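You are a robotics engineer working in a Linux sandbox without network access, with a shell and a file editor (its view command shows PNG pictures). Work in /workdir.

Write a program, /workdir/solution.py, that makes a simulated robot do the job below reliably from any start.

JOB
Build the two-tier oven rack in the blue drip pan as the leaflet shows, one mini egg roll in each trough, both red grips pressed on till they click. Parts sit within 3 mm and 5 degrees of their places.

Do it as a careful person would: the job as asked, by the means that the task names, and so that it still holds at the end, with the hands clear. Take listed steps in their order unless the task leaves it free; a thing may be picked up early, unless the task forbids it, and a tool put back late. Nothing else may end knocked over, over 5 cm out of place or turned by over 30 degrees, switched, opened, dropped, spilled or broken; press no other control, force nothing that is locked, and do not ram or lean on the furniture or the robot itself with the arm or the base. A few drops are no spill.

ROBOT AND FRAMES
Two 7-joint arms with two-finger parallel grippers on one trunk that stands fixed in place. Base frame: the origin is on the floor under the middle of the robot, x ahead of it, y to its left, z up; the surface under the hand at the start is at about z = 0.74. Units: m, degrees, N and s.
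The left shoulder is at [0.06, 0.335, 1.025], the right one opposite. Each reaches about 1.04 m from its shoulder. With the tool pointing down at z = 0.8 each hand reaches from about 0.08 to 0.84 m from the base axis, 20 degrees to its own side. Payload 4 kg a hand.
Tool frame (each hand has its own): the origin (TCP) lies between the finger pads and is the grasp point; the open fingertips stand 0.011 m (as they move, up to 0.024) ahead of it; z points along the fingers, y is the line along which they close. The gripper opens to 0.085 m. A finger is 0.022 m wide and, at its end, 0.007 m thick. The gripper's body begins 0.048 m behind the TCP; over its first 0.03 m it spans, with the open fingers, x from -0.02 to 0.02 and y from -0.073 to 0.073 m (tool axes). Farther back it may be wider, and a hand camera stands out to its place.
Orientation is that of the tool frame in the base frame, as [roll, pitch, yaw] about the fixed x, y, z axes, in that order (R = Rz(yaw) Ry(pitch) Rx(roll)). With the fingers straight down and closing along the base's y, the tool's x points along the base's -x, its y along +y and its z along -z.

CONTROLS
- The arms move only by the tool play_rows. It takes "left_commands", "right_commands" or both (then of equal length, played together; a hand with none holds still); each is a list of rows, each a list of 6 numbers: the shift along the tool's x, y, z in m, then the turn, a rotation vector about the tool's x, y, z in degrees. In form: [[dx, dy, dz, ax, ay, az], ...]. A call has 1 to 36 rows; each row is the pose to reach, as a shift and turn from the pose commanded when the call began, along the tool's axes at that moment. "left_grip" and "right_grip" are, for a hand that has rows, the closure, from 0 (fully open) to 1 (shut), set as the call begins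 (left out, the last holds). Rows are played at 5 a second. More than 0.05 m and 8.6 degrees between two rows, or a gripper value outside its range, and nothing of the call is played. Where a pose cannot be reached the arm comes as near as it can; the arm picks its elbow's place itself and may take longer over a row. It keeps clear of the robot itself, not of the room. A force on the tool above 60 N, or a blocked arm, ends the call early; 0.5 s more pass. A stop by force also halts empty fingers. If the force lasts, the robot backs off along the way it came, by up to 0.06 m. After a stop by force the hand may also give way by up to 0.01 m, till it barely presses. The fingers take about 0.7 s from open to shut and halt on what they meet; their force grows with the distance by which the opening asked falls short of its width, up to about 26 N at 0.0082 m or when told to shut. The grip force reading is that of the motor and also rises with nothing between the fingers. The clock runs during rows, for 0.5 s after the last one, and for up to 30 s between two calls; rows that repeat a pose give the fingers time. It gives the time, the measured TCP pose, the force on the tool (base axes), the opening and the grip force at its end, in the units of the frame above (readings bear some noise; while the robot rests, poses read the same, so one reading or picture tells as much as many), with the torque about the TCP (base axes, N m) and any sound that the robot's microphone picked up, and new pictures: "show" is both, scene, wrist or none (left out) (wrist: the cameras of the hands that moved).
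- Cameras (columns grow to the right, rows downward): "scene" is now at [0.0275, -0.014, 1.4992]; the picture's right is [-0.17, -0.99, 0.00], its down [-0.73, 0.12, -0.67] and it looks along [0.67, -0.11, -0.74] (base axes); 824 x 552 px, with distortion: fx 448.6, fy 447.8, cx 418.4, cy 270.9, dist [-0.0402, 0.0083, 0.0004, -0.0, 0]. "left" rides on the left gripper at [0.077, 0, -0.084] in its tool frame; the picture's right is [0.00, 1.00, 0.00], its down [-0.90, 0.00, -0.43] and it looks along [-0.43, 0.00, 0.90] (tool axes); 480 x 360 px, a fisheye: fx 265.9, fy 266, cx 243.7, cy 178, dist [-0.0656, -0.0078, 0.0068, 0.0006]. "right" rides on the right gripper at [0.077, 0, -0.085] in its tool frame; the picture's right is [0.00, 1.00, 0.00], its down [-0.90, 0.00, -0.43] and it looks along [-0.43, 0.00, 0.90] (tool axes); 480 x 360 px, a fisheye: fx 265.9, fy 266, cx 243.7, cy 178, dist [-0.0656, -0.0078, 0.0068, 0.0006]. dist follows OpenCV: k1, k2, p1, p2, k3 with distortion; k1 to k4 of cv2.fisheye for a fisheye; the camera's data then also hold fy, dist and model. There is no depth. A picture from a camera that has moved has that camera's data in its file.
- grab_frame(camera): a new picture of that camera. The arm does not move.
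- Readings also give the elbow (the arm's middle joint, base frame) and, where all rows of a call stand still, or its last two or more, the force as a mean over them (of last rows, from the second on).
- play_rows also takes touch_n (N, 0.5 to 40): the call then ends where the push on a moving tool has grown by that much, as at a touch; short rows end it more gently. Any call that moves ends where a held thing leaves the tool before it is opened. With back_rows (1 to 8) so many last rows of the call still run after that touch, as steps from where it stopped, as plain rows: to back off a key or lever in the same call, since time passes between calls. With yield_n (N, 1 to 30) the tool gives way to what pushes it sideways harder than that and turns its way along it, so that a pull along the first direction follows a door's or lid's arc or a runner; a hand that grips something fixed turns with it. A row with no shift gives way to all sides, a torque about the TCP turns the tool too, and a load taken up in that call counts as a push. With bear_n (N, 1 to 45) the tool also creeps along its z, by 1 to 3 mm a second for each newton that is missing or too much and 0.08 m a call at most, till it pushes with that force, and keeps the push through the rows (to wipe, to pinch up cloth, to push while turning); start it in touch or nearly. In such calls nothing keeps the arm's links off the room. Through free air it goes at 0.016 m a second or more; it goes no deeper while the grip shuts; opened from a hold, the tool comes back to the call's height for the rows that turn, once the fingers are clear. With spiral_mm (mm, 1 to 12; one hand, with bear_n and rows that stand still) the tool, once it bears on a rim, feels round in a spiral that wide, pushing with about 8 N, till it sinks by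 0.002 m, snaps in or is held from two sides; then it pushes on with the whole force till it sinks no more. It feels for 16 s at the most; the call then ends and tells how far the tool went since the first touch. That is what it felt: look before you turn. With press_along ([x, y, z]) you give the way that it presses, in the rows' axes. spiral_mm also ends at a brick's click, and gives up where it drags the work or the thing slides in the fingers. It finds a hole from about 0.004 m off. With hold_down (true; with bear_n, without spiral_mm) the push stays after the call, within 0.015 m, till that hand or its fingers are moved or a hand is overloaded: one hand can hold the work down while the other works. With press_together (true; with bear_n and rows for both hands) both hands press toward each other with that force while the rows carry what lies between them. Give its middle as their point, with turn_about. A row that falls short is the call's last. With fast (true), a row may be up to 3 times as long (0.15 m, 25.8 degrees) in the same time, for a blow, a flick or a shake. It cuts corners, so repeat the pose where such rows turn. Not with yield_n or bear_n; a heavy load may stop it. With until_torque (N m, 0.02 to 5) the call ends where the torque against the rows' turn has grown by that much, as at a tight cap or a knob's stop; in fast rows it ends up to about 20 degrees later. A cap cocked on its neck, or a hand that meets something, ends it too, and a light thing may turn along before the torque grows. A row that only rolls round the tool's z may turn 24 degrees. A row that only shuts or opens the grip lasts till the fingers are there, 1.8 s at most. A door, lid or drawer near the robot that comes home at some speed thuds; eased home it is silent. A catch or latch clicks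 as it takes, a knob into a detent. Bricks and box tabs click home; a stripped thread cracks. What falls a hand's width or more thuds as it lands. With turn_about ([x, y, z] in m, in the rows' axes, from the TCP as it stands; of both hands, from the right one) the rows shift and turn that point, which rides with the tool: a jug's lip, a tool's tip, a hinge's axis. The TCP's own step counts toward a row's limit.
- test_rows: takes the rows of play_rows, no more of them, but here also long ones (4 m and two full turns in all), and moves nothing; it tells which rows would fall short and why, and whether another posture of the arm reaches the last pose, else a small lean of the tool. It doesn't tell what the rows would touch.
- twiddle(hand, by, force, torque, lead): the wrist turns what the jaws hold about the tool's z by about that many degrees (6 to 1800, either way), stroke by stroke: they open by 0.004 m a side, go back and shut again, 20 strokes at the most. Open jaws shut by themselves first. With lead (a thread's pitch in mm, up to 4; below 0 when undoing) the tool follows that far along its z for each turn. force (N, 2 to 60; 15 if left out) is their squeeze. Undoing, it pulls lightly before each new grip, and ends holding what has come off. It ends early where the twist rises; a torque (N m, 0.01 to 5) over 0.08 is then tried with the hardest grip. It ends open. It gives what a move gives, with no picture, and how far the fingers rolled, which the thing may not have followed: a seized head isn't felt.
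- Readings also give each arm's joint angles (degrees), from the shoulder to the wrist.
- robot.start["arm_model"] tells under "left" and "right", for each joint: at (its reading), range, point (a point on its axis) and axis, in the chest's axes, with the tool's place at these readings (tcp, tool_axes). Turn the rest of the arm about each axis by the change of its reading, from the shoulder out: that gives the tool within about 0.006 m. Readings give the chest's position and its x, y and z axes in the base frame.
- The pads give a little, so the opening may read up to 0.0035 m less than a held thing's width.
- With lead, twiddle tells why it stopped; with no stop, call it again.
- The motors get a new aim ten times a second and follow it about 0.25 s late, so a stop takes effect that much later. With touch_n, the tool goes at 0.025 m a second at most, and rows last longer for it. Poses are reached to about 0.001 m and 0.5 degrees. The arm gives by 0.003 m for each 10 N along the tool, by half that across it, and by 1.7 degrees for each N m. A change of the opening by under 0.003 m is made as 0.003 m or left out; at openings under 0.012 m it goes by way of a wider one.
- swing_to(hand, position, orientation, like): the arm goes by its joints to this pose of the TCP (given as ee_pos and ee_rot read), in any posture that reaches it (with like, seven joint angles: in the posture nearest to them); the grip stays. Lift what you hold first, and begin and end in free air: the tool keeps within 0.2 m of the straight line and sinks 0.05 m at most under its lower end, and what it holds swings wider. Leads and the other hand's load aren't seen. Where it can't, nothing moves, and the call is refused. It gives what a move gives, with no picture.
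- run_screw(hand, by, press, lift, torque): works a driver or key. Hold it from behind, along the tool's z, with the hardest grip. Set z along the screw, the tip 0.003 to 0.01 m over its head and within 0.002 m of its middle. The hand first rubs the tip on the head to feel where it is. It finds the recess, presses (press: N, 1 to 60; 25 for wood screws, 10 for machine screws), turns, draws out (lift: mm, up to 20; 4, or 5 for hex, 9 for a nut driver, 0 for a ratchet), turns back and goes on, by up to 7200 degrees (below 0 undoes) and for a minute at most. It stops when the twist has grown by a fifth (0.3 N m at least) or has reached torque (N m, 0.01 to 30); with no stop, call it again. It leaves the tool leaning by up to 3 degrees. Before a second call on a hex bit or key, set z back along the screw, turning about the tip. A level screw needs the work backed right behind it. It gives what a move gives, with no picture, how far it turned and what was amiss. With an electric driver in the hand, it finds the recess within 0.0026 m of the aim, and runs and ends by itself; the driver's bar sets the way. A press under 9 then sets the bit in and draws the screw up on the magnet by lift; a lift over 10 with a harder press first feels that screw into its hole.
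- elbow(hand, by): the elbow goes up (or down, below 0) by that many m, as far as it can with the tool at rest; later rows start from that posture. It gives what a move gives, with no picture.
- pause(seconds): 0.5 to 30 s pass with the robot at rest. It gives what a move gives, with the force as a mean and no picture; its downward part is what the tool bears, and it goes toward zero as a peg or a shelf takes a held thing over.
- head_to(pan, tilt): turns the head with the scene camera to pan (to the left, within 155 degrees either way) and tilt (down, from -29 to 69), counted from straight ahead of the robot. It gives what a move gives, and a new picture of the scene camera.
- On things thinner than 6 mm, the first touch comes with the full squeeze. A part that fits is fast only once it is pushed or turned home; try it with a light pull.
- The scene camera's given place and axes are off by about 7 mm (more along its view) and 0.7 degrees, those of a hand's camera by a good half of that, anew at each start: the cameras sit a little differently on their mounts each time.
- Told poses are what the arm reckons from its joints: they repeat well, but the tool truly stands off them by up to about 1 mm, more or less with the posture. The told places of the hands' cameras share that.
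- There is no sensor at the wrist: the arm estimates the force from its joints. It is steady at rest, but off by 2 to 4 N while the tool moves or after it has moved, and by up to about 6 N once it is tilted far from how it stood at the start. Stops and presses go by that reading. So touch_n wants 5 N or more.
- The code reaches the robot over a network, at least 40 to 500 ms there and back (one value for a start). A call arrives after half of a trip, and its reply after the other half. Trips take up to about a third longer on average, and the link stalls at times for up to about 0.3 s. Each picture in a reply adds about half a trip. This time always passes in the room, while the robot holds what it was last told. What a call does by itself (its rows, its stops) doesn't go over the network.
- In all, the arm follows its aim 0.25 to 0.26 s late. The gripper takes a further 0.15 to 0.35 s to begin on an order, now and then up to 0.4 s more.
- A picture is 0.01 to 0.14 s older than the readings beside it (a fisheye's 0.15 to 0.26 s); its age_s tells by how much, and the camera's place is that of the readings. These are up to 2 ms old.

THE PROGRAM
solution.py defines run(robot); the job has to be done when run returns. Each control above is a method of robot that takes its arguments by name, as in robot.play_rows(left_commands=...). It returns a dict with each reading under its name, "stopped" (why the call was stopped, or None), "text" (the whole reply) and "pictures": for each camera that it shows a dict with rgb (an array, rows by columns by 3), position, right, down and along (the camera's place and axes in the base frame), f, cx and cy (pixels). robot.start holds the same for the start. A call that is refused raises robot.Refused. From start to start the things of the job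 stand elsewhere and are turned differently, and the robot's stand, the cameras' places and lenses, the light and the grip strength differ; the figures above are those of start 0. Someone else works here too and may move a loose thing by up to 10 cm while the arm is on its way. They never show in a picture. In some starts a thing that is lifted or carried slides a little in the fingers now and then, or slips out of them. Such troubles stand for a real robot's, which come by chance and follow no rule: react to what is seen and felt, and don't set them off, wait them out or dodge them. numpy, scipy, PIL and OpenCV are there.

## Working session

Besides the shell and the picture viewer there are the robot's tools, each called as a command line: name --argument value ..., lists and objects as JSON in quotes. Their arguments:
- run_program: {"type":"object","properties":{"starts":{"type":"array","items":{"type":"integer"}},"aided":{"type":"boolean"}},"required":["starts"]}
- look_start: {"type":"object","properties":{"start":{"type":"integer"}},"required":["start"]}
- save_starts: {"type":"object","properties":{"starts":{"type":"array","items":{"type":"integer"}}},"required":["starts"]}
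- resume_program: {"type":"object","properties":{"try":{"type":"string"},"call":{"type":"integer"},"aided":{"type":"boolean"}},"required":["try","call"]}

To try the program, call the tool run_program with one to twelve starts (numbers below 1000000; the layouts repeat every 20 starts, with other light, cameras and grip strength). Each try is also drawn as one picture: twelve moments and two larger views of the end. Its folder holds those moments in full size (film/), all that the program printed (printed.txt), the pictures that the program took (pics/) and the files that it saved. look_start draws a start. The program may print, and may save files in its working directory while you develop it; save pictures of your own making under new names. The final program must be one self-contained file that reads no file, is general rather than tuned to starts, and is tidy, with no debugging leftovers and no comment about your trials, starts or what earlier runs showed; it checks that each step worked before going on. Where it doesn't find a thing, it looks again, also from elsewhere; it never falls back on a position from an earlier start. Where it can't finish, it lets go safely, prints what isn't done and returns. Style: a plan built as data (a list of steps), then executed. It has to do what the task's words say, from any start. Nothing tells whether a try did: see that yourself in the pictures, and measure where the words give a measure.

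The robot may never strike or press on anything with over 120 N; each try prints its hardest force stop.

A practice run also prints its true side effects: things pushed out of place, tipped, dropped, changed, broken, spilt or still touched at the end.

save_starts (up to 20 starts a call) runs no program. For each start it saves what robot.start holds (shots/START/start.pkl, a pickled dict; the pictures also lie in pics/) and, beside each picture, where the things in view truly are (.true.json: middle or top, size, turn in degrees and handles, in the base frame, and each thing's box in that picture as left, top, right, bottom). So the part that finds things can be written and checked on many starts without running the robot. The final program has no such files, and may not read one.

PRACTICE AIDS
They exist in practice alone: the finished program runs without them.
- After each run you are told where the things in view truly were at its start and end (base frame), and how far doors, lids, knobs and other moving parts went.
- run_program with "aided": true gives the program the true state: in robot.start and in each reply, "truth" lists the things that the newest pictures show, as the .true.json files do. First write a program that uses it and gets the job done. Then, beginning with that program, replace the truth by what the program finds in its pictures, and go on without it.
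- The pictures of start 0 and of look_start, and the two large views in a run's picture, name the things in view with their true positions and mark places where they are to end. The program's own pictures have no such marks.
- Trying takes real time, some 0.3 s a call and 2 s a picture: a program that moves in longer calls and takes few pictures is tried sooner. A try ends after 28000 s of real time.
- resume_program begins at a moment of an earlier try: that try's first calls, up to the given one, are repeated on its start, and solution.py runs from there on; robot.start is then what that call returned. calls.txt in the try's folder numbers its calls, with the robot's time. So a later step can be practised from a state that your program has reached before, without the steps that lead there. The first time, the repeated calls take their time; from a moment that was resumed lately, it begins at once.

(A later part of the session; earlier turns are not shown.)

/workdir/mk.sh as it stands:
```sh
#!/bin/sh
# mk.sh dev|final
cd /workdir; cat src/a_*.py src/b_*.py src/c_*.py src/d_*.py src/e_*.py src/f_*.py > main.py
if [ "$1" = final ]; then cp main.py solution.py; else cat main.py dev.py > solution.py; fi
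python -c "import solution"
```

```bash
cd /workdir; cat src/e_bench.py
```

```text
# ---------------------------------------------------------------- what the robot knows of the table

def obstacle(xs, ys, zs, rounding=0.001):
    return Shape('obstacle', 0, None, [box(xs, ys, zs)], [], rounding=rounding)


TRUNK = Part(obstacle((-200, 130), (-200, 200), (0, 1700), 0.05), np.eye(4))
TABLE_TOP = Part(obstacle((0, 1200), (-1000, 1000), (-100, 0)), moved(TABLE * Z))
LEAFLET = obstacle((0, 200), (-330, 330), (0, 310))
SUPPORTS = {ROLL: obstacle((-72, 72), (-38, 38), (-17, -5)), LEG: obstacle((-25, 25), (-25, 25), (-43, -23), 0.008)}

SURVEYS = [[(-0.1, 0.3, -90), (-0.1, 0.1, -90), (-0.12, -0.1, -90), (-0.03, -0.3, -90), (-0.15, -0.15, -180),
            (-0.1, 0.2, -180)],
           [(-0.05, 0.38, -210), (-0.2, 0.05, -150), (0, 0, -180), (-0.2, -0.35, -150), (0.1, -0.33, -150)]
           ]                             # from the pan's middle, and heading
CALIBRATION = [(-60, 15, 0.3), (-60, -10, 0.19), (-150, 30, 0.2), (-150, -20, 0.24), (-240, -10, 0.19),
               (-240, 15, 0.3)]          # heading, lean and distance
ALL_ROUND = [(-60, 10), (-120, 35), (-180, 0), (-240, 15)]   # heading and lean
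PERCHES = (-0.002, 0.01, 0.022, 0.036, 0.06, 0.08, 0.1)      # how far above its rest a fallen part may lie
LANES = (None, 0.03, 0.13)                                   # detours, this far in front of the pan's middle
ROLL_SHIFTS = (-0.024, -0.016, -0.008, 0.008, 0.016, 0.024)  # along its axis, where its long sides still fit
FALLEN = np.array([0.01, 0.01, 0.01, 12, 12, 10])


def lying(shift, turn):
    """The slack of a part whose height and level are set by what it rests on."""
    return np.array([shift, shift, 0, 0, 0, turn])


def convincing(found, share=0.6):
    return found.share > share and found.witnesses > 0


def overlap(part, other):
    """Whether the part would take up room that the other one has."""
    middle = carried(part.pose, np.vstack(part.shape.solid)).mean(axis=0, keepdims=True)
    if PAN in (part.shape, other.shape):
        return False
    if part.shape in FRAMES and other.shape in FRAMES:
        return norm(part.place - other.place) < 0.02
    if part.shape in FRAMES or other.shape in FRAMES and part.looks is not LEG:
        return False
    return norm(part.place - other.place) < 0.014 or crowding(middle, [other], 0.006) > 1


def facing(pose, direction):
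    """Of a part's two like ends, the pose with its x axis toward direction."""
    return pose if pose[:3, 0] @ direction >= 0 else pose @ turned('z', 180)


def wood_gains(views):
    """Colour gains that bring the table top to the colour WOOD."""
    r, g, b = np.vstack([view.picture['rgb'][~view.blind] for view in views]).T.astype(float)
    wood = (r > g) & (g > 1.15 * b) & (r > 1.6 * b) & (r > 60)
    return WOOD / np.median([r[wood], g[wood], b[wood]], axis=1)


class Bench:
    """The parts as last seen, and the moves and looks that keep clear of them."""

    def __init__(self, robot):
        self.arm = Arm(robot)
        self.parts, self.fixtures = [], [TRUNK]
        self.held = self.in_hand = None
        self.middle = np.array([0.58, -0.18, TABLE])
        self.as_laid_out = True
        self.lost_at = {}
        self.mirages = []        # where a part seemed to be but did not show from close by

    def one(self, shape):
        return next(part for part in self.parts if part.shape is shape)

    def loose(self, shape):
        return [part for part in self.parts if part.shape is shape and not part.base and part is not self.held]

    def missing(self, shape):
        return shape.count - sum(part.shape is shape for part in self.parts)

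    def others(self, *skipped):
        return [part for part in self.parts + self.fixtures if part not in (self.held, *skipped)]

    def bulk(self, gap):
        """Points that stand for the hand and its load, in the tool's frame."""
        load = [carried(self.in_hand, blocks(self.held.shape)[2])] if self.held else []
        return np.vstack([finger_points(round(gap, 3)), BODY, *load])

    def travel(self, tool, gap=None):
        """Goes up, across and down to this pose, as low as is clear; a load is not carried far over the food."""
        if self.arm.cramped:
            self.arm.go_home()
        start, end = self.arm.stance, stance_of(tool)
        points, others = self.bulk(max(self.arm.gap, gap or 0)), [*self.others(), TABLE_TOP]
        best, lowest = (np.inf, None), max(start[2], end[2])
        for height, lane in product(lowest + np.arange(0, 0.2, 0.015), LANES):
            cost = 15 * (height - lowest) + 0.4 * bool(lane)
            if cost > best[0]:
                continue
            across = [np.r_[stance[:2], height, stance[3:]] for stance in (start, end)]
            if lane:
                across[1:1] = [np.r_[self.middle[0] - lane, stance[1:]] for stance in across]
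            tools = [tool_at(stance) for stance in stances_between([across[0], *across], 0.025)]
            cost += sum(crowding(carried(t, points), others, 0.016) + 3 * (strain(t) > 100) for t in tools)
            if self.held and self.held.shape in (LEG, GRIP):
                cost += 0.25 * sum((abs(t[:3, 3] - self.middle)[:2] < (0.08, 0.09)).all() for t in tools)
            best = min(best, (cost, across), key=itemgetter(0))
        tight = crowding(carried(tool, points), others, 0.016) > 1
        self.arm.follow(best[1] if tight else [*best[1], end], **({'right_grip': closure(gap)} if gap else {}))
        (self.arm.feel_to if tight else self.arm.settle)(tool)

    def look(self):
        view = self.arm.look()
        if self.held:
            self.held.pose = view.tool @ self.in_hand
            view.blind |= view.cover(self.held.shape.solid, self.held.pose, 5)
        return view

    def look_as(self, wish, point, distance):
        """Looks at a point from the side that suits wish(heading, lean, sight), as reach and room allow."""
        def option(angles):
            turn = turned('ZY', angles) @ DOWN
            tool = moved(point - carried(turn, CAMERA + distance * SIGHT)) @ turn
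            near = crowding(carried(tool, self.bulk(self.arm.gap)), [*self.others(), TABLE_TOP], 0.02)
            return wish(*angles, turn[:3, :3] @ SIGHT) + strain(tool) + near, tool

        cost, tool = min(map(option, product(range(-300, 1, 15), range(-30, 51, 10))), key=itemgetter(0))
        if cost < 100:
            self.travel(tool)
        return self.look()

    def look_at(self, point, distance, heading, lean=15):
        return self.look_as(lambda h, l, _: ((h - heading) / 40) ** 2 + ((l - lean) / 25) ** 2, point, distance)

    def look_round(self, point, distance):
        return [self.look_at(point, distance, heading, lean) for heading, lean in ALL_ROUND]

    def covers(self, part):
        return [other for other in self.parts if other not in (part, self.held)
                and other.place[2] > part.place[2] - 0.002 and norm(other.place - part.place) < 0.25]

    def sight(self, part, views, slack):
        shifts = np.outer(ROLL_SHIFTS, part.pose[:3, 0]) if part.shape is ROLL else ()
        return best_match(views, part.looks, part.pose, shifts, slack=slack, covers=self.covers(part))

    def seen(self, part, views, slack):
        """Corrects the part's pose from the views, if it shows there."""
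        found = self.sight(part, views, slack)
        if there := convincing(found, 0.75 if part.shape is PAN else 0.6):
            part.pose = found.pose
        return there

    def relocate(self, part, view, slack):
        """Corrects the part's pose from the view or from another one; where it doesn't show, it is lost."""
        if part.base:
            self.seen(self.one(PAN), [view], slack)
        if self.seen(part, [view], slack):
            return
        if self.seen(part, [self.look_at(part.place, 0.24, self.arm.stance[5] + 30)], slack):
            self.travel(view.tool)
            return
        if part.base or part.shape is PAN:
            self.follow_pan()
        else:
            self.lose(part)
        raise Trouble(f'the {part.shape.name} is not where it was')

    def lose(self, part):
        self.parts.remove(part)
        self.lost_at[part.shape] = np.r_[part.place[:2], TABLE]

    def vacant(self, part):
        return not any(overlap(part, other) for other in self.others(part, *self.fixtures))

    def genuine(self, part, views):
        """Whether the part is more than a second sighting of known ones."""
        twins = [other for other in self.others(part) if other.shape is part.shape]
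        return self.vacant(part) and stands_out(views, part, twins)

    def sightings(self, shape, views):
        """Every match of the shape that several views bear out."""
        rests, lifts, slack = shape.rests, (0,), lying(0.01, 10)
        if not self.as_laid_out and shape is not PAN:
            rests, lifts, slack = [*rests, *shape.falls], PERCHES, FALLEN
        for rest, lift in product(rests, lifts):
            start = Part(shape, raised(rest, TABLE + lift))
            poses = list(likely_poses(views, start.looks, start.pose, 3 * shape.count + 2))
            if shape in FRAMES and lift > 0:
                poses += [likely_tilt(views, start.looks, pose) for pose in poses[:3]]
            for pose in poses:
                part = Part(shape, pose)
                if not self.vacant(part):
                    continue
                found = match(views, part.looks, pose, slack, [other for other in self.covers(part) if other.base])
                if found.share > 0.75 and found.witnesses > 1:
                    yield found

    def search(self, shape, views):
        """Drops the loose parts of this shape that the views belie; adds and returns those that they show."""
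        def merit(found):
            return found.share - 0.2 * sum(norm(found.pose[:3, 3] - spot) < 0.015 for spot in self.mirages)

        for part in self.loose(shape):
            if sum(view.shows(part.place) for view in views) > 1 and not self.seen(part, views, lying(0.002, 2)):
                self.parts.remove(part)
        known = len(self.parts)
        if self.missing(shape):
            for found in sorted(self.sightings(shape, views), key=merit, reverse=True):
                part = Part(shape, facing(found.pose, -Y) if shape in FRAMES else found.pose)
                if self.missing(shape) and self.genuine(part, views):
                    self.parts.append(part)
        return self.parts[known:]

    def sweeps(self, lost=None):
        """Sets of views, taken as they are asked for: round the spot where a part was lost, then of the whole table."""
        if lost in self.lost_at:
            yield self.look_round(self.lost_at.pop(lost), 0.33 if lost in FRAMES else 0.27)
        views = []
        for spots in SURVEYS:
            views += [self.look_at(self.middle + (x, y, 0), 0.36, heading) for x, y, heading in spots]
            self.arm.lens.gains = wood_gains(views)
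            yield views

    def survey(self, shapes):
        for views in self.sweeps():
            for shape in shapes:
                self.search(shape, views)
            if not any(map(self.missing, shapes)):
                return
        unseen = [shape.name for shape in shapes if not self.loose(shape)]
        if unseen:
            raise Trouble('found no ' + ' and no '.join(unseen))

    def confirm(self, part):
        """Measures a newly found part from close by, or drops it as a mirage; returns the views."""
        views = self.look_round(part.place, 0.23 if part.shape in FRAMES else 0.17)
        spot, slack = part.place, lying(0.01, 10) if part.shape is PAN else FALLEN
        if not (self.seen(part, views, slack) and self.genuine(part, views)):
            self.parts.remove(part)
            self.mirages.append(spot)
        return views

    def find(self, shape):
        """Looks for the missing parts of this shape."""
        for views in self.sweeps(shape):
            for _ in range(3):
                near = [view for part in self.search(shape, views) for view in self.confirm(part)]
                if not self.missing(shape):
                    return
                if not near:
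                    break
                views = views[:6] + near
        if not self.loose(shape):
            raise Trouble(f'found no {shape.name}')

    def follow_pan(self):
        """Finds the pan anew and takes what is built in it along."""
        pan = self.one(PAN)
        self.lose(pan)
        try:
            self.find(PAN)
            pan.pose = facing(self.one(PAN).pose, pan.pose[:3, 0])
        finally:
            self.parts = [pan, *[part for part in self.parts if part.shape is not PAN]]

    def calibrate(self):
        """Learns the camera's true place on the hand from views round the lower rack."""
        rack = self.one(LOWER)
        views = [self.look_at(rack.place + 0.02 * Z, distance, heading, lean)
                 for heading, lean, distance in CALIBRATION]
        found = match(views, LOWER, rack.pose, lying(0.01, 5), spans=(14, 10, 8, 6, 4, 3, 2, 2))
        if found.share < 0.85:
            raise Trouble('the views of the lower rack do not agree')
        self.arm.lens.mount = self.arm.lens.mount @ found.lens_offset
        self.arm.lens.slack = np.zeros(6)
        rack.pose = found.pose
```

```bash
cd /workdir; cp -r src src_c8; cat src/d_arm.py; cat src/a_geometry.py
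```

```text
# ---------------------------------------------------------------- reach and clearance
# A stance is [x, y, z, tilt about x, tilt about y, heading]: the camera's side of the hand faces heading.

SHOULDER = np.array([0.06, -0.335, 1.025])
UPPER_ARM, FOREARM, HAND = 0.421, 0.314, 0.309
EASY_HEADING = -155          # the middle of the last joint's travel
EASY_JOINTS = [0, 25, 0, 80, 0, 75, 0]
HOME = (0.47, -0.3, 1.02, 0, 0, -120)
DOWN = turned('y', 180)
CAMERA = np.array([0.077, 0, -0.085])
SIGHT = np.array([-0.31, 0, 0.95])   # a ray of the camera that passes well clear of the fingers


def stance_of(tool, heading=EASY_HEADING):
    quaternion = Rotation.from_matrix((tool @ DOWN)[:3, :3]).as_quat()
    heading = near_angle(2 * np.degrees(np.arctan2(*quaternion[2:])), heading)
    return np.r_[twist_of(tool @ DOWN @ turned('z', -heading))[:5], heading]


def tool_at(stance):
    return nudged(np.r_[stance[:5], 0]) @ turned('z', stance[5]) @ DOWN


def stances_between(corners, stride):
    stances = []
    for start, end in zip(corners, corners[1:]):
        count = int(max(norm((end - start)[:3]) / stride, (norm((end - start)[3:5]) + abs(end - start)[5]) / 7.5)) + 1
        stances += [*np.linspace(start, end, count + 1)[1:], end]
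    return stances


def strain(tool):
    """A cost that grows as this pose takes the arm's joints toward their ends; huge beyond them."""
    arm = tool[:3, 3] - HAND * tool[:3, 2] - SHOULDER
    span, overhead = norm(arm), norm(arm - UPPER_ARM * Z)
    if not 0.272 < span < 0.722:
        return 100 + beyond(span, 0.272, 0.722, 0.01)
    arm /= span
    along = (span ** 2 + FOREARM ** 2 - UPPER_ARM ** 2) / (2 * span * FOREARM)
    side = np.array([-arm[1], arm[0], 0]) / np.hypot(arm[0], arm[1])
    up = (Z - arm[2] * arm) / np.hypot(arm[0], arm[1])
    forearm, across = np.array([[along, -np.sqrt(1 - along ** 2)], [np.sqrt(1 - along ** 2), along]]) @ (arm, up)
    bend = np.degrees(np.arccos(np.clip(forearm @ tool[:3, 2], -1, 1)))
    roll = abs(np.degrees(np.arctan2(side @ tool[:3, 2], -across @ tool[:3, 2])))
    turn = near_angle(np.degrees(np.arctan2(-tool[0, 1], tool[1, 1])) - EASY_HEADING, 0)
    return (beyond(span, 0.33, 0.68, 0.03) + beyond(overhead, 0.35, np.inf, 0.04) + beyond(bend, 25, 100, 10)
            + beyond(roll, 0, 55, 20) + beyond(turn, -120, 130, 35)
            + 100 * (bend > 115 or roll > 95 or abs(turn) > 172))


@cache
def finger_points(gap):
    return np.vstack([np.linspace(piece[:4], piece[-4:], 5).reshape(-1, 3) for piece in finger_pieces(gap)])


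@cache
def blocks(shape):
    """Middles and half sizes of the boxes round a shape's pieces, and points spread over them."""
    low, high = (np.array([end(piece, axis=0) for piece in shape.solid]) for end in (np.min, np.max))
    points = np.array(list(product(*np.linspace(low.min(axis=0), high.max(axis=0), 5).T)))
    return (low + high) / 2, (high - low) / 2, points


def crowding(points, parts, margin):
    """A cost for each part that these points come nearer to than margin."""
    cost = 0
    for part in parts:
        middles, halves, spread = blocks(part.shape)
        local = carried(inv(part.pose), points)
        local = local[((local > spread[0] - margin) & (local < spread[-1] + margin)).all(axis=1)]
        if len(local):
            out = abs(local[:, None] - middles) - halves + part.shape.rounding
            gap = (norm(np.maximum(out, 0), axis=2) + np.minimum(out.max(axis=2), 0)).min() - part.shape.rounding
            cost += min(beyond(gap, margin, np.inf, margin / 2), 30)
    return cost


# ---------------------------------------------------------------- the arm

class Arm:
    def __init__(self, robot):
        self.robot, self.reading = robot, robot.start
        picture = robot.start['pictures']['right']
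        axes = Rotation.from_matrix(np.c_[picture['right'], picture['down'], picture['along']])
        self.lens = Lens(inv(self.tool) @ nudged(np.r_[picture['position'], axes.as_rotvec(degrees=True)]))
        self.aim, self.heard, self.fell_short = self.tool, '', False

    def pose_of(self, side):
        return moved(self.reading[side + '_ee_pos']) @ turned('xyz', self.reading[side + '_ee_rot'])

    @property
    def tool(self):
        return self.pose_of('right')

    @property
    def stance(self):
        return stance_of(self.aim, EASY_HEADING + self.reading['right_joint angles'][6])

    @property
    def gap(self):
        return self.reading['right_finger_gap']

    @property
    def squeeze(self):
        return self.reading['right_gripper_force']

    @property
    def cramped(self):
        """Whether the arm has drifted into a posture in which its joints run out."""
        joints = self.reading['right_joint angles']
        return self.fell_short or abs(joints[0]) > 150 or joints[1] < -10 or joints[5] < 0

    def play(self, rows, side='right', **options):
        """Plays the rows and tells whether a touch ended them."""
        try:
            self.reading = self.robot.play_rows(**{side + '_commands': np.array(rows, float).tolist()}, **options)
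        except self.robot.Refused as refusal:
            raise Trouble(f'a move was refused: {refusal}')
        self.heard += ''.join(line for line in self.reading['text'].splitlines() if line.startswith('heard'))
        stopped = self.reading['stopped']
        if side == 'right':
            self.aim = self.aim @ nudged(rows[-1])
        if stopped or not close(self.aim, self.tool, 0.0015, 0.8):
            self.aim = self.tool
        if stopped and 'spiral_mm' not in options and 'as much as was asked' not in stopped:
            raise Trouble(stopped)
        return bool(stopped)

    def follow(self, corners, stride=0.04, **options):
        """Goes through these stances in straight stretches; tells whether a touch stopped it."""
        tools = [tool_at(stance) for stance in stances_between([self.stance, *corners], stride)]
        while tools:
            rows = [twist_of(inv(self.aim) @ tool) for tool in tools[:36]]
            rows = list(takewhile(lambda row: norm(row[3:]) < 165, rows))
            if self.play(rows, **options):
                return True
            reached, tools = tools[len(rows) - 1], tools[len(rows):]
            if tools and not close(self.aim, reached, 0.005, 1):
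                self.settle(reached)
        return False

    def glide(self, *tools, **options):
        return self.follow([stance_of(tool, self.stance[5]) for tool in tools], **options)

    def settle(self, tool, stride=0.04):
        """Goes straight to this pose, and makes up for what it falls short."""
        for _ in range(3):
            if not close(self.aim, tool, 0.0002, 0.1):
                self.glide(tool, stride=stride)
        if not close(self.tool, tool, 0.004, 3):
            self.fell_short = True
            raise Trouble('the arm did not get there')

    def swing(self, side, tool):
        """Swings to this pose by the joints, into the posture that leaves them the most room."""
        angles = Rotation.from_matrix(tool[:3, :3]).as_euler('xyz', degrees=True)
        with suppress(self.robot.Refused):
            self.reading = self.robot.swing_to(hand=side, position=tool[:3, 3].tolist(), orientation=angles.tolist(),
                                               like=EASY_JOINTS)
        self.aim = self.tool

    def go_home(self):
        self.fell_short = False
        self.glide(raised(self.aim, max(0, HOME[2] - self.aim[2, 3])))
        self.swing('right', tool_at(HOME))

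    def touch(self, *tools, force, stride=0.002):
        return self.glide(*tools, stride=stride, touch_n=force)

    def feel_to(self, tool):
        if self.touch(tool, force=14, stride=0.005):
            raise Trouble('something is in the way')
        self.settle(tool)

    def bear(self, force, rows, **options):
        """Pushes straight down with this force."""
        self.play(np.zeros((rows, 6)), bear_n=force, press_along=(-self.tool[2, :3]).tolist(), **options)

    def open_to(self, gap):
        self.play(np.zeros((1, 6)), right_grip=closure(gap))

    def look(self):
        self.play(np.zeros((1, 6)), show='wrist')
        return View(self.reading['pictures']['right'], self.tool, self.gap, self.lens)

    def park_left(self, place):
        """Takes the left hand level out of the right one's way."""
        tool = self.pose_of('left')
        shift = tool[:3, :3].T @ np.r_[place - tool[:2, 3], 0]
        self.play(np.linspace(np.zeros(6), np.r_[shift, 0, 0, 0], int(norm(shift) / 0.04) + 2)[1:], side='left')
        if norm(self.pose_of('left')[:2, 3] - place) > 0.08:
            raise Trouble('the left hand is in the way')


def closure(gap):
    return float(np.clip(1 - gap / 0.0852, 0, 1))


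"""Builds the two-tier egg roll rack in its drip pan with the right arm and that hand's camera.

Parts are found by matching their outlines to the camera's pictures. Every step of PLAN looks at its
part, chooses a grasp that suits both ends of the move, seats the part by touch and looks at the result.
"""
from collections import Counter
from contextlib import suppress
from dataclasses import dataclass, replace
from functools import cache
from itertools import product, takewhile
from operator import itemgetter

import cv2
import numpy as np
from numpy.linalg import inv, norm
from scipy.linalg import block_diag
from scipy.spatial.transform import Rotation

MM = 1e-3
TABLE = 0.74
X, Y, Z = np.eye(3)


class Trouble(Exception):
    """Something did not go as planned; the step starts over from a fresh look."""


# ---------------------------------------------------------------- poses (4 x 4 matrices)

def moved(offset):
    pose = np.eye(4)
    pose[:3, 3] = offset
    return pose


def turned(axes, degrees):
    pose = np.eye(4)
    pose[:3, :3] = Rotation.from_euler(axes, degrees, degrees=True).as_matrix()
    return pose


def nudged(twist):
    """The pose of a shift in m followed by a rotation vector in degrees."""
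    pose = moved(twist[:3])
    pose[:3, :3] = Rotation.from_rotvec(twist[3:6], degrees=True).as_matrix()
    return pose


def twist_of(pose):
    return np.r_[pose[:3, 3], Rotation.from_matrix(pose[:3, :3]).as_rotvec(degrees=True)]


def carried(pose, points):
    return points @ pose[:3, :3].T + pose[:3, 3]


def raised(pose, height):
    return moved(height * Z) @ pose


def backed(tool, distance):
    return tool @ moved(-distance * Z)


def apart(a, b):
    """Distance in m and angle in degrees between two poses."""
    twist = twist_of(inv(a) @ b)
    return norm(twist[:3]), norm(twist[3:])


def close(a, b, distance, angle):
    return all(np.less(apart(a, b), (distance, angle)))


def near_angle(angle, middle):
    return (angle - middle + 180) % 360 - 180 + middle


def beyond(value, low, high, scale):
    """A cost that is zero between low and high and reaches one at scale outside them."""
    return (np.maximum(0, np.maximum(low - value, value - high)) / scale) ** 2
```

```bash
cd /workdir; cat src/b_shapes.py
```

```text
# ---------------------------------------------------------------- shapes (convex pieces, given in mm)

def box(xs, ys, zs):
    return np.array(list(product(xs, ys, zs))) * MM


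def rings(x, y, *levels):
    """Upright circles about (x, y), one for each (z, radius)."""
    angles = np.radians(np.arange(0, 360, 18))
    return np.array([(x + r * np.cos(a), y + r * np.sin(a), z) for z, r in levels for a in angles]) * MM


def rounded(half_x, half_y, radius, z):
    angles = np.radians([0, 22, 45, 68, 90])
    return np.array([(sx * (half_x - radius + radius * np.cos(a)), sy * (half_y - radius + radius * np.sin(a)), z)
                     for sx, sy, a in product((1, -1), (1, -1), angles)]) * MM


def wire(corners, radius):
    """One piece for each straight stretch of a bent wire."""
    corners = np.array(corners, float)
    pieces = []
    for start, end in zip(corners, corners[1:]):
        section = Rotation.align_vectors([end - start], [Z])[0].apply(rings(0, 0, (0, radius))[::2])
        pieces.append(np.vstack([section + start * MM, section + end * MM]))
    return pieces


SOCKETS = [(100, 58), (-100, 58), (-100, -58), (100, -58)]


def rack_bars(levels, inner=0):
    sides = [box((-100, 100), (y - 1.6, y + 1.6), levels) for y in (-58, 58)]
    return sides + [box((x - 1.6, x + 1.6), (np.sign(y) * inner, y), levels) for x, y in SOCKETS]


def rack_wires(radius, low, high):
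    xs = [-100, *range(-88, 89, 22), 100]
    return [piece for y in (-25, 25)
            for piece in wire([(x, y, low if x % 44 == 22 else high) for x in xs], radius)]


def rack_body():
    sockets = [rings(x, y, (0, 8.7), (25.5, 8.7)) for x, y in SOCKETS]
    return sockets + rack_bars((15, 23.3)) + rack_wires(1.6, 6.5, 22)


def rack_handles():
    loop = [(-15.6, 23), (-15.6, 40.6), (-12.6, 43.6), (12.6, 43.6), (15.6, 40.6), (15.6, 23)]
    return [piece for x in (-100, 100) for piece in wire([(x, y, z) for y, z in loop], 1.6)]


def socket_rims():
    return [np.array([(x + r * np.cos(a), y + r * np.sin(a), 25.3) for r in (4.4, 8.7)
                      for a in np.radians(start + np.array([0, 20, 40]))]) * MM
            for x, y in SOCKETS for start in range(0, 360, 40)]


def rack_tabs(levels):
    return [box((x - 1.6, x + 1.6), (-12, 12), levels) for x in (-100, 100)]


def fingertip(gap):
    """How far the fingertips stand ahead of the TCP at this opening."""
    return 0.011 + 0.935 * (np.sqrt(0.05715 ** 2 - (gap / 2 - 0.0049) ** 2) - 0.04304)


def finger_pieces(gap):
    half, tip = gap / 2 / MM, fingertip(gap) / MM
    links = [[(11, 0, 7.5, tip), (11, 0, 7.5, tip - 38)],
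             [(7, 6, 10, tip - 9), (7, 6, 14, tip - 42)],
             [(16, 1, 14, tip - 41), (20, 7 - half, 24 - half, -92)],
             [(14, 12, 31, tip - 45), (14, 12, 33, tip - 56), (14, 30 - half, 70 - half, -78)]]
    return [np.vstack([box((-x, x), (side * (half + inner), side * (half + outer)), (z,))
                       for x, inner, outer, z in link]) for side in (1, -1) for link in links]


PALM = box((-28, 28), (-40, 40), (-64, -90))
BODY = np.vstack([PALM, rings(0, 0, *[(z, 46) for z in (-100, -130, -180, -240, -310)])[::2],
                  box((66, 88), (-13, 0, 13), (-80, -90)), box((76, 99), (-13, 0, 13), (-101, -112)),
                  box((65, 88), (-46, -23, 0, 23, 46), (-138, -178))])

# Each shade is high on its part and low on whatever the part may lie on.
WOOD = np.array([190.0, 148.0, 99.0])


def blueness(r, g, b):
    return b - r


def blackness(r, g, b):
    return np.minimum(np.minimum(r, g), b) - 1.5 * np.maximum(np.maximum(r, g), b)


def paleness(r, g, b):
    return -abs(r - b)


def greyness(r, g, b):
    return 2 * (b - 0.52 * r)


def redness(r, g, b):
    return r + b - 2 * g


def creaminess(r, g, b):
    return 3 * np.minimum(g - 0.78 * r, g - b)


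@dataclass(frozen=True)
class Hold:
    """One way to take a part: the jaws close along axis, their tips depth past point."""
    axis: tuple
    width: float
    opening: float
    depth: float
    point: tuple = (0, 0, 0)


def round_about(axis, first, angles):
    return [tuple(turned(axis, angle)[:3, :3] @ first) for angle in angles]


@dataclass(frozen=True, eq=False)
class Shape:
    name: str
    count: int
    shade: callable
    solid: list              # pieces that fill the part
    rests: list              # poses in which it may be laid out, above the table
    holds: list = ()
    falls: list = ()         # further poses in which it may lie after a fall
    faces: list = None       # pieces that show its shade, where the rest only mirrors the room
    glossy: list = ()        # pieces that blur the edge of a face behind which they show
    contrast: float = 0.0    # how much a step in brightness, up or down, counts as its edge
    tone: float = -np.inf    # the least shade inside its outline, where others share that outline
    turns: bool = True       # whether its outline shows how it is turned
    rounding: float = 0.001
    standoff: float = 0.055  # how far the hand stays back to look at it


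RACK_HOLDS = [Hold(tuple(Y), 0.054, 0.066, 0.014, (0, 0, 0.022))]
FLAT, ON_END = turned('y', 90), turned('x', 90)

PAN = Shape('drip pan', 1, blueness,
            [box((-115, 115), (y - 1, y + 1), (0, 17)) for y in (-73, 73)]
            + [box((x - 1, x + 1), (-73, 73), (0, 17)) for x in (-115, 115)], [np.eye(4)],
            faces=[rounded(115.7, 74, 12.5, 17)], glossy=[np.vstack([rounded(115.7, 74, 12.5, z) for z in (1, 17)])])
LOWER = Shape('lower rack', 1, blackness, rack_body() + rack_handles(), [np.eye(4)], RACK_HOLDS, standoff=0.11)
LOWER_ON_BLUE = replace(LOWER, shade=paleness, contrast=1.5,
                        faces=socket_rims() + rack_bars((23,)) + rack_handles() + rack_wires(1.4, 6.8, 22.3))
UPPER = Shape('upper rack', 1, greyness, rack_body() + rack_tabs((23, 43)), [np.eye(4)], RACK_HOLDS, standoff=0.1,
              faces=[rings(x, y, (25.3, 8.9)) for x, y in SOCKETS] + rack_bars((22.8,), inner=12)
              + rack_wires(1.1, 7.3, 22.7) + rack_tabs((42.8,)))
ROLL = Shape('egg roll', 8, creaminess,
             [rings(0, 0, *[(side * z, r) for side in (1, -1)
                            for z, r in ((36, 12.9), (41.4, 11.2), (43.8, 7.4))])[:, ::-1]],
             [moved(0.017 * Z)],
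             [Hold(axis, 0.025, 0.032, 0.007) for axis in round_about('x', Y, (-20, -15, -11, -7, 7, 11, 15, 20))],
             contrast=1.5, tone=0.035, rounding=0.012)
LEG = Shape('leg', 4, greyness, [rings(0, 0, (-23, 7.5), (23, 7.5)), rings(0, 0, (-37, 3.5), (37, 3.5))],
            [moved(0.043 * Z)],
            [Hold(axis, 0.015, 0.03, 0.01, (0, 0, 0.005)) for axis in round_about('z', Y, range(0, 180, 10))],
            falls=[moved(0.008 * Z) @ FLAT], faces=[rings(0, 0, (23, 7.5)), rings(0, 0, (36.5, 3))],
            contrast=2.0, turns=False, rounding=0.003)
LEG_LYING = replace(LEG, shade=paleness, contrast=1.0, faces=None, turns=True)
GRIP = Shape('red grip', 2, redness,
             [np.vstack([rounded(4 + 4 * np.cos(a), 18 + 4 * np.cos(a), 4 * np.cos(a), side * (10 + 4 * np.sin(a)))
                         for side in (1, -1) for a in np.radians([0, 30, 60, 90])])],
             [moved(0.008 * Z) @ FLAT, moved(0.014 * Z), moved(0.022 * Z) @ ON_END],
             [Hold(tuple(X), 0.016, 0.03, 0.006), Hold(tuple(Y), 0.044, 0.056, 0.005),
              Hold(tuple(Z), 0.028, 0.04, 0.005)],
             rounding=0.004)
FRAMES = (PAN, LOWER, UPPER)


@dataclass(eq=False)
class Part:
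    shape: Shape
    local: np.ndarray        # its pose on its base or, while it is loose, in the robot's frame
    base: 'Part' = None      # what it has been built on to
    snags: int = 0           # how often it has been tried

    @property
    def pose(self):
        return self.base.pose @ self.local if self.base else self.local

    @pose.setter
    def pose(self, pose):
        self.local = inv(self.base.pose) @ pose if self.base else pose

    @property
    def place(self):
        return self.pose[:3, 3]

    @property
    def looks(self):
        if self.shape is LEG and abs(self.pose[2, 2]) < 0.8:
            return LEG_LYING
        return LOWER_ON_BLUE if self.shape is LOWER and self.place[2] > TABLE + 0.002 else self.shape

    @property
    def bottom(self):
        return carried(self.pose, np.vstack(self.shape.solid))[:, 2].min()
```

```bash
cd /workdir; ./mk.sh final && wc -l solution.py && tail -3 solution.py
```

```text
1479 solution.py
        builder.travel(tool_at((0.42, -0.4, 1.0, 0, 0, -150)))
    if pending:
        print('not done:', '; '.join(step.words for step in pending))
```

run_program --starts '[44,45,46]'

```text
start 44: the program ran to its end; ended at 791 s after 354 calls; force stops 0; side effects: none; picture: runs/044_start44/film.png
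truly, at the start (base frame, m): blue drip pan middle [0.676, -0.161, 0.749], turned -91.0 degrees; black lower rack middle [0.438, -0.49, 0.763], turned 65.0 degrees; silver upper rack middle [0.693, -0.463, 0.762], turned 78.0 degrees; rack leg middle [0.545, -0.019, 0.783], turned -108.0 degrees; rack leg middle [0.533, -0.057, 0.783], turned -108.0 degrees; rack leg middle [0.52, -0.095, 0.783], turned -108.0 degrees; rack leg middle [0.508, -0.133, 0.783], turned -108.0 degrees; mini egg roll middle [0.512, 0.221, 0.757], turned 5.0 degrees; mini egg roll middle [0.517, 0.169, 0.757], turned 5.0 degrees; mini egg roll middle [0.522, 0.118, 0.757], turned 5.0 degrees; mini egg roll middle [0.526, 0.066, 0.757], turned 5.0 degrees; mini egg roll middle [0.632, 0.232, 0.757], turned 5.0 degrees; mini egg roll middle [0.636, 0.18, 0.757], turned 5.0 degrees; mini egg roll middle [0.641, 0.129, 0.757], turned 5.0 degrees; mini egg roll middle [0.646, 0.077, 0.757], turned 5.0 degrees; red grip middle [0.549, -0.217, 0.748], turned -57.0 degrees
truly, at the end (base frame, m): blue drip pan middle [0.676, -0.161, 0.749], turned -91.0 degrees; black lower rack middle [0.676, -0.16, 0.767], turned 90.0 degrees; silver upper rack middle [0.676, -0.161, 0.838], turned 90.0 degrees; rack leg middle [0.617, -0.26, 0.793], turned -109.0 degrees; rack leg middle [0.618, -0.06, 0.793], turned -109.0 degrees; rack leg middle [0.735, -0.061, 0.793], turned -118.0 degrees; rack leg middle [0.733, -0.261, 0.793], turned -108.0 degrees; mini egg roll middle [0.676, -0.094, 0.841], turned 0.0 degrees; mini egg roll middle [0.675, -0.182, 0.769], turned 0.0 degrees; mini egg roll middle [0.675, -0.138, 0.769], turned 0.0 degrees; mini egg roll middle [0.676, -0.094, 0.769], turned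 0.0 degrees; mini egg roll middle [0.676, -0.182, 0.841], turned 0.0 degrees; mini egg roll middle [0.676, -0.138, 0.841], turned 0.0 degrees; mini egg roll middle [0.676, -0.226, 0.841], turned 0.0 degrees; mini egg roll middle [0.676, -0.226, 0.769], turned 0.0 degrees; red grip middle [0.675, -0.261, 0.858], turned -91.0 degrees
done: find the parts
done: lower rack into the pan
done: egg roll into the lower trough at -66 mm
done: egg roll into the lower trough at -22 mm
done: egg roll into the lower trough at 22 mm
done: egg roll into the lower trough at 66 mm
done: leg into the socket at 100, 58 mm
done: leg into the socket at -100, 58 mm
done: leg into the socket at -100, -58 mm
done: leg into the socket at 100, -58 mm
done: check the lower tier
done: upper rack on to the legs
done: red grip on to the tab at -100 mm
done: red grip on to the tab at 100 mm
done: egg roll into the upper trough at -66 mm
done: egg roll into the upper trough at 66 mm
done: egg roll into the upper trough at -22 mm
done: egg roll into the upper trough at 22 mm
done: check the upper tier

start 45: the program ran to its end; ended at 410 s after 194 calls; force stops 0; side effects: none; picture: runs/044_start45/film.png
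truly, at the start (base frame, m): blue drip pan middle [0.653, -0.139, 0.749], turned -86.0 degrees; black lower rack middle [0.445, -0.403, 0.763], turned -95.0 degrees; silver upper rack middle [0.625, -0.39, 0.762], turned -93.0 degrees; rack leg middle [0.522, -0.02, 0.783], turned -119.0 degrees; rack leg middle [0.502, -0.054, 0.783], turned -119.0 degrees; rack leg middle [0.483, -0.089, 0.783], turned -119.0 degrees; rack leg middle [0.463, -0.124, 0.783], turned -119.0 degrees; mini egg roll middle [0.504, 0.233, 0.757], turned 8.0 degrees; mini egg roll middle [0.511, 0.182, 0.757], turned 8.0 degrees; mini egg roll middle [0.518, 0.13, 0.757], turned 8.0 degrees; mini egg roll middle [0.525, 0.079, 0.757], turned 8.0 degrees; mini egg roll middle [0.623, 0.249, 0.757], turned 8.0 degrees; mini egg roll middle [0.63, 0.198, 0.757], turned 8.0 degrees; mini egg roll middle [0.637, 0.146, 0.757], turned 8.0 degrees; mini egg roll middle [0.644, 0.095, 0.757], turned 8.0 degrees; red grip middle [0.365, -0.007, 0.748], turned -173.0 degrees
truly, at the end (base frame, m): blue drip pan middle [0.653, -0.139, 0.749], turned -86.0 degrees; black lower rack middle [0.655, -0.139, 0.767], turned -86.0 degrees; silver upper rack middle [0.625, -0.39, 0.762], turned -93.0 degrees; rack leg middle [0.522, -0.019, 0.783], turned -119.0 degrees; rack leg middle [0.503, -0.054, 0.783], turned -119.0 degrees; rack leg middle [0.706, -0.035, 0.793], turned -116.0 degrees; rack leg middle [0.72, -0.234, 0.793], turned -115.0 degrees; mini egg roll middle [0.66, -0.205, 0.769], turned 4.0 degrees; mini egg roll middle [0.656, -0.161, 0.769], turned 4.0 degrees; mini egg roll middle [0.653, -0.117, 0.769], turned 4.0 degrees; mini egg roll middle [0.65, -0.074, 0.769], turned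 4.0 degrees; mini egg roll middle [0.623, 0.249, 0.757], turned 8.0 degrees; mini egg roll middle [0.63, 0.198, 0.757], turned 8.0 degrees; mini egg roll middle [0.637, 0.146, 0.757], turned 8.0 degrees; mini egg roll middle [0.644, 0.095, 0.757], turned 8.0 degrees; red grip middle [0.365, -0.007, 0.748], turned -173.0 degrees
done: find the parts
done: lower rack into the pan
done: egg roll into the lower trough at -66 mm
done: egg roll into the lower trough at -22 mm
done: egg roll into the lower trough at 22 mm
done: egg roll into the lower trough at 66 mm
done: leg into the socket at 100, 58 mm
leg into the socket at -100, 58 mm: the leg sits 3.1 mm off its place, or askew
leg into the socket at -100, 58 mm: something is in the way
leg into the socket at -100, 58 mm: something is in the way
leg into the socket at -100, 58 mm: something is in the way
leg into the socket at -100, 58 mm: something is in the way
leg into the socket at -100, 58 mm: something is in the way
leg into the socket at -100, 58 mm: something is in the way
leg into the socket at -100, 58 mm: something is in the way
not done: leg into the socket at -100, 58 mm; leg into the socket at -100, -58 mm; leg into the socket at 100, -58 mm; check the lower tier; upper rack on to the legs; red grip on to the tab at -100 mm; red grip on to the tab at 100 mm; egg roll into the upper trough at -66 mm; egg roll into the upper trough at 66 mm; egg roll into the upper trough at -22 mm; egg roll into the upper trough at 22 mm; check the upper tier

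start 46: the program ran to its end; ended at 790 s after 378 calls; force stops 0; side effects: none; picture: runs/044_start46/film.png
truly, at the start (base frame, m): blue drip pan middle [0.687, -0.332, 0.749], turned 87.0 degrees; black lower rack middle [0.516, -0.549, 0.763], turned -85.0 degrees; silver upper rack middle [0.8, -0.602, 0.762], turned 16.0 degrees; rack leg middle [0.477, -0.197, 0.783], turned -78.0 degrees; rack leg middle [0.486, -0.236, 0.783], turned -78.0 degrees; rack leg middle [0.495, -0.275, 0.783], turned -78.0 degrees; rack leg middle [0.503, -0.314, 0.783], turned -78.0 degrees; mini egg roll middle [0.593, 0.094, 0.757], turned -22.0 degrees; mini egg roll middle [0.574, 0.046, 0.757], turned -22.0 degrees; mini egg roll middle [0.555, -0.002, 0.757], turned -22.0 degrees; mini egg roll middle [0.536, -0.051, 0.757], turned -22.0 degrees; mini egg roll middle [0.705, 0.05, 0.757], turned -22.0 degrees; mini egg roll middle [0.685, 0.002, 0.757], turned -22.0 degrees; mini egg roll middle [0.666, -0.046, 0.757], turned -22.0 degrees; mini egg roll middle [0.647, -0.095, 0.757], turned -22.0 degrees; red grip middle [0.537, -0.391, 0.748], turned -47.0 degrees
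truly, at the end (base frame, m): blue drip pan middle [0.687, -0.332, 0.749], turned 88.0 degrees; black lower rack middle [0.687, -0.333, 0.767], turned -92.0 degrees; silver upper rack middle [0.687, -0.333, 0.838], turned 88.0 degrees; rack leg middle [0.633, -0.231, 0.793], turned -79.0 degrees; rack leg middle [0.742, -0.435, 0.793], turned -81.0 degrees; rack leg middle [0.749, -0.235, 0.793], turned -71.0 degrees; rack leg middle [0.626, -0.431, 0.793], turned -79.0 degrees; mini egg roll middle [0.684, -0.399, 0.841], turned 178.0 degrees; mini egg roll middle [0.686, -0.399, 0.769], turned -2.0 degrees; mini egg roll middle [0.687, -0.311, 0.769], turned -2.0 degrees; mini egg roll middle [0.689, -0.267, 0.769], turned -2.0 degrees; mini egg roll middle [0.688, -0.355, 0.841], turned -2.0 degrees; mini egg roll middle [0.689, -0.311, 0.841], turned -2.0 degrees; mini egg roll middle [0.69, -0.267, 0.841], turned -2.0 degrees; mini egg roll middle [0.687, -0.355, 0.769], turned -2.0 degrees; red grip middle [0.684, -0.433, 0.858], turned -92.0 degrees
done: find the parts
done: lower rack into the pan
done: egg roll into the lower trough at -66 mm
done: egg roll into the lower trough at -22 mm
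done: egg roll into the lower trough at 22 mm
done: egg roll into the lower trough at 66 mm
done: leg into the socket at 100, 58 mm
done: leg into the socket at -100, 58 mm
done: leg into the socket at -100, -58 mm
done: leg into the socket at 100, -58 mm
done: check the lower tier
done: upper rack on to the legs
done: red grip on to the tab at -100 mm
done: red grip on to the tab at 100 mm
done: egg roll into the upper trough at -66 mm
done: egg roll into the upper trough at 66 mm
done: egg roll into the upper trough at -22 mm
done: egg roll into the upper trough at 22 mm
done: check the upper tier
```

```bash
cd /workdir; ls runs/044_start45 runs/044_start45/pics | head -90 | tr '\n' ' '; echo; sed -n 150,200p runs/044_start45/calls.txt | cut -c1-260
```

```text
runs/044_start45: calls.txt film film.png pics printed.txt solution.py  runs/044_start45/pics: 000_left.json 000_left.png 000_right.json 000_right.png 000_scene.json 000_scene.png 006_right.json 006_right.png 009_right.json 009_right.png 011_right.json 011_right.png 014_right.json 014_right.png 017_right.json 017_right.png 019_right.json 019_right.png 023_right.json 023_right.png 025_right.json 025_right.png 028_right.json 028_right.png 030_right.json 030_right.png 033_right.json 033_right.png 036_right.json 036_right.png 039_right.json 039_right.png 041_right.json 041_right.png 044_right.json 044_right.png 047_right.json 047_right.png 049_right.json 049_right.png 052_right.json 052_right.png 054_right.json 054_right.png 058_right.json 058_right.png 060_right.json 060_right.png 068_right.json 068_right.png 073_right.json 073_right.png 075_right.json 075_right.png 078_right.json 078_right.png 082_right.json 082_right.png 085_right.json 085_right.png 091_right.json 091_right.png 097_right.json 097_right.png 100_right.json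 100_right.png 103_right.json 103_right.png 108_right.json 108_right.png 113_right.json 113_right.png 117_right.json 117_right.png 119_right.json 119_right.png 126_right.json 126_right.png 132_right.json 132_right.png 136_right.json 
150 329.2 s play_rows
151 333.6 s play_rows
152 334.7 s play_rows
153 335.6 s play_rows
154 336.9 s play_rows
155 337.9 s play_rows
156 339.2 s play_rows
157 340.1 s play_rows
158 341.6 s play_rows
159 343.0 s play_rows
160 343.9 s play_rows
161 350.3 s play_rows
162 351.3 s play_rows
163 353.3 s play_rows
164 354.3 s play_rows
165 356.9 s play_rows
166 358.2 s play_rows
167 360.3 s play_rows
168 363.2 s play_rows
169 365.5 s play_rows
170 366.4 s play_rows
171 368.1 s play_rows
172 370.2 s play_rows
173 371.1 s play_rows
174 372.8 s play_rows
175 374.9 s play_rows
176 375.9 s play_rows
177 377.6 s play_rows
178 379.6 s play_rows
179 380.6 s play_rows
180 382.2 s play_rows
181 384.4 s play_rows
182 385.3 s play_rows
183 387.0 s play_rows
184 389.2 s play_rows
185 390.1 s play_rows
186 391.8 s play_rows
187 393.9 s play_rows
188 397.0 s play_rows
189 398.1 s play_rows
190 399.3 s play_rows
191 402.7 s play_rows
192 404.4 s play_rows
193 405.8 s play_rows
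194 409.9 s play_rows
```

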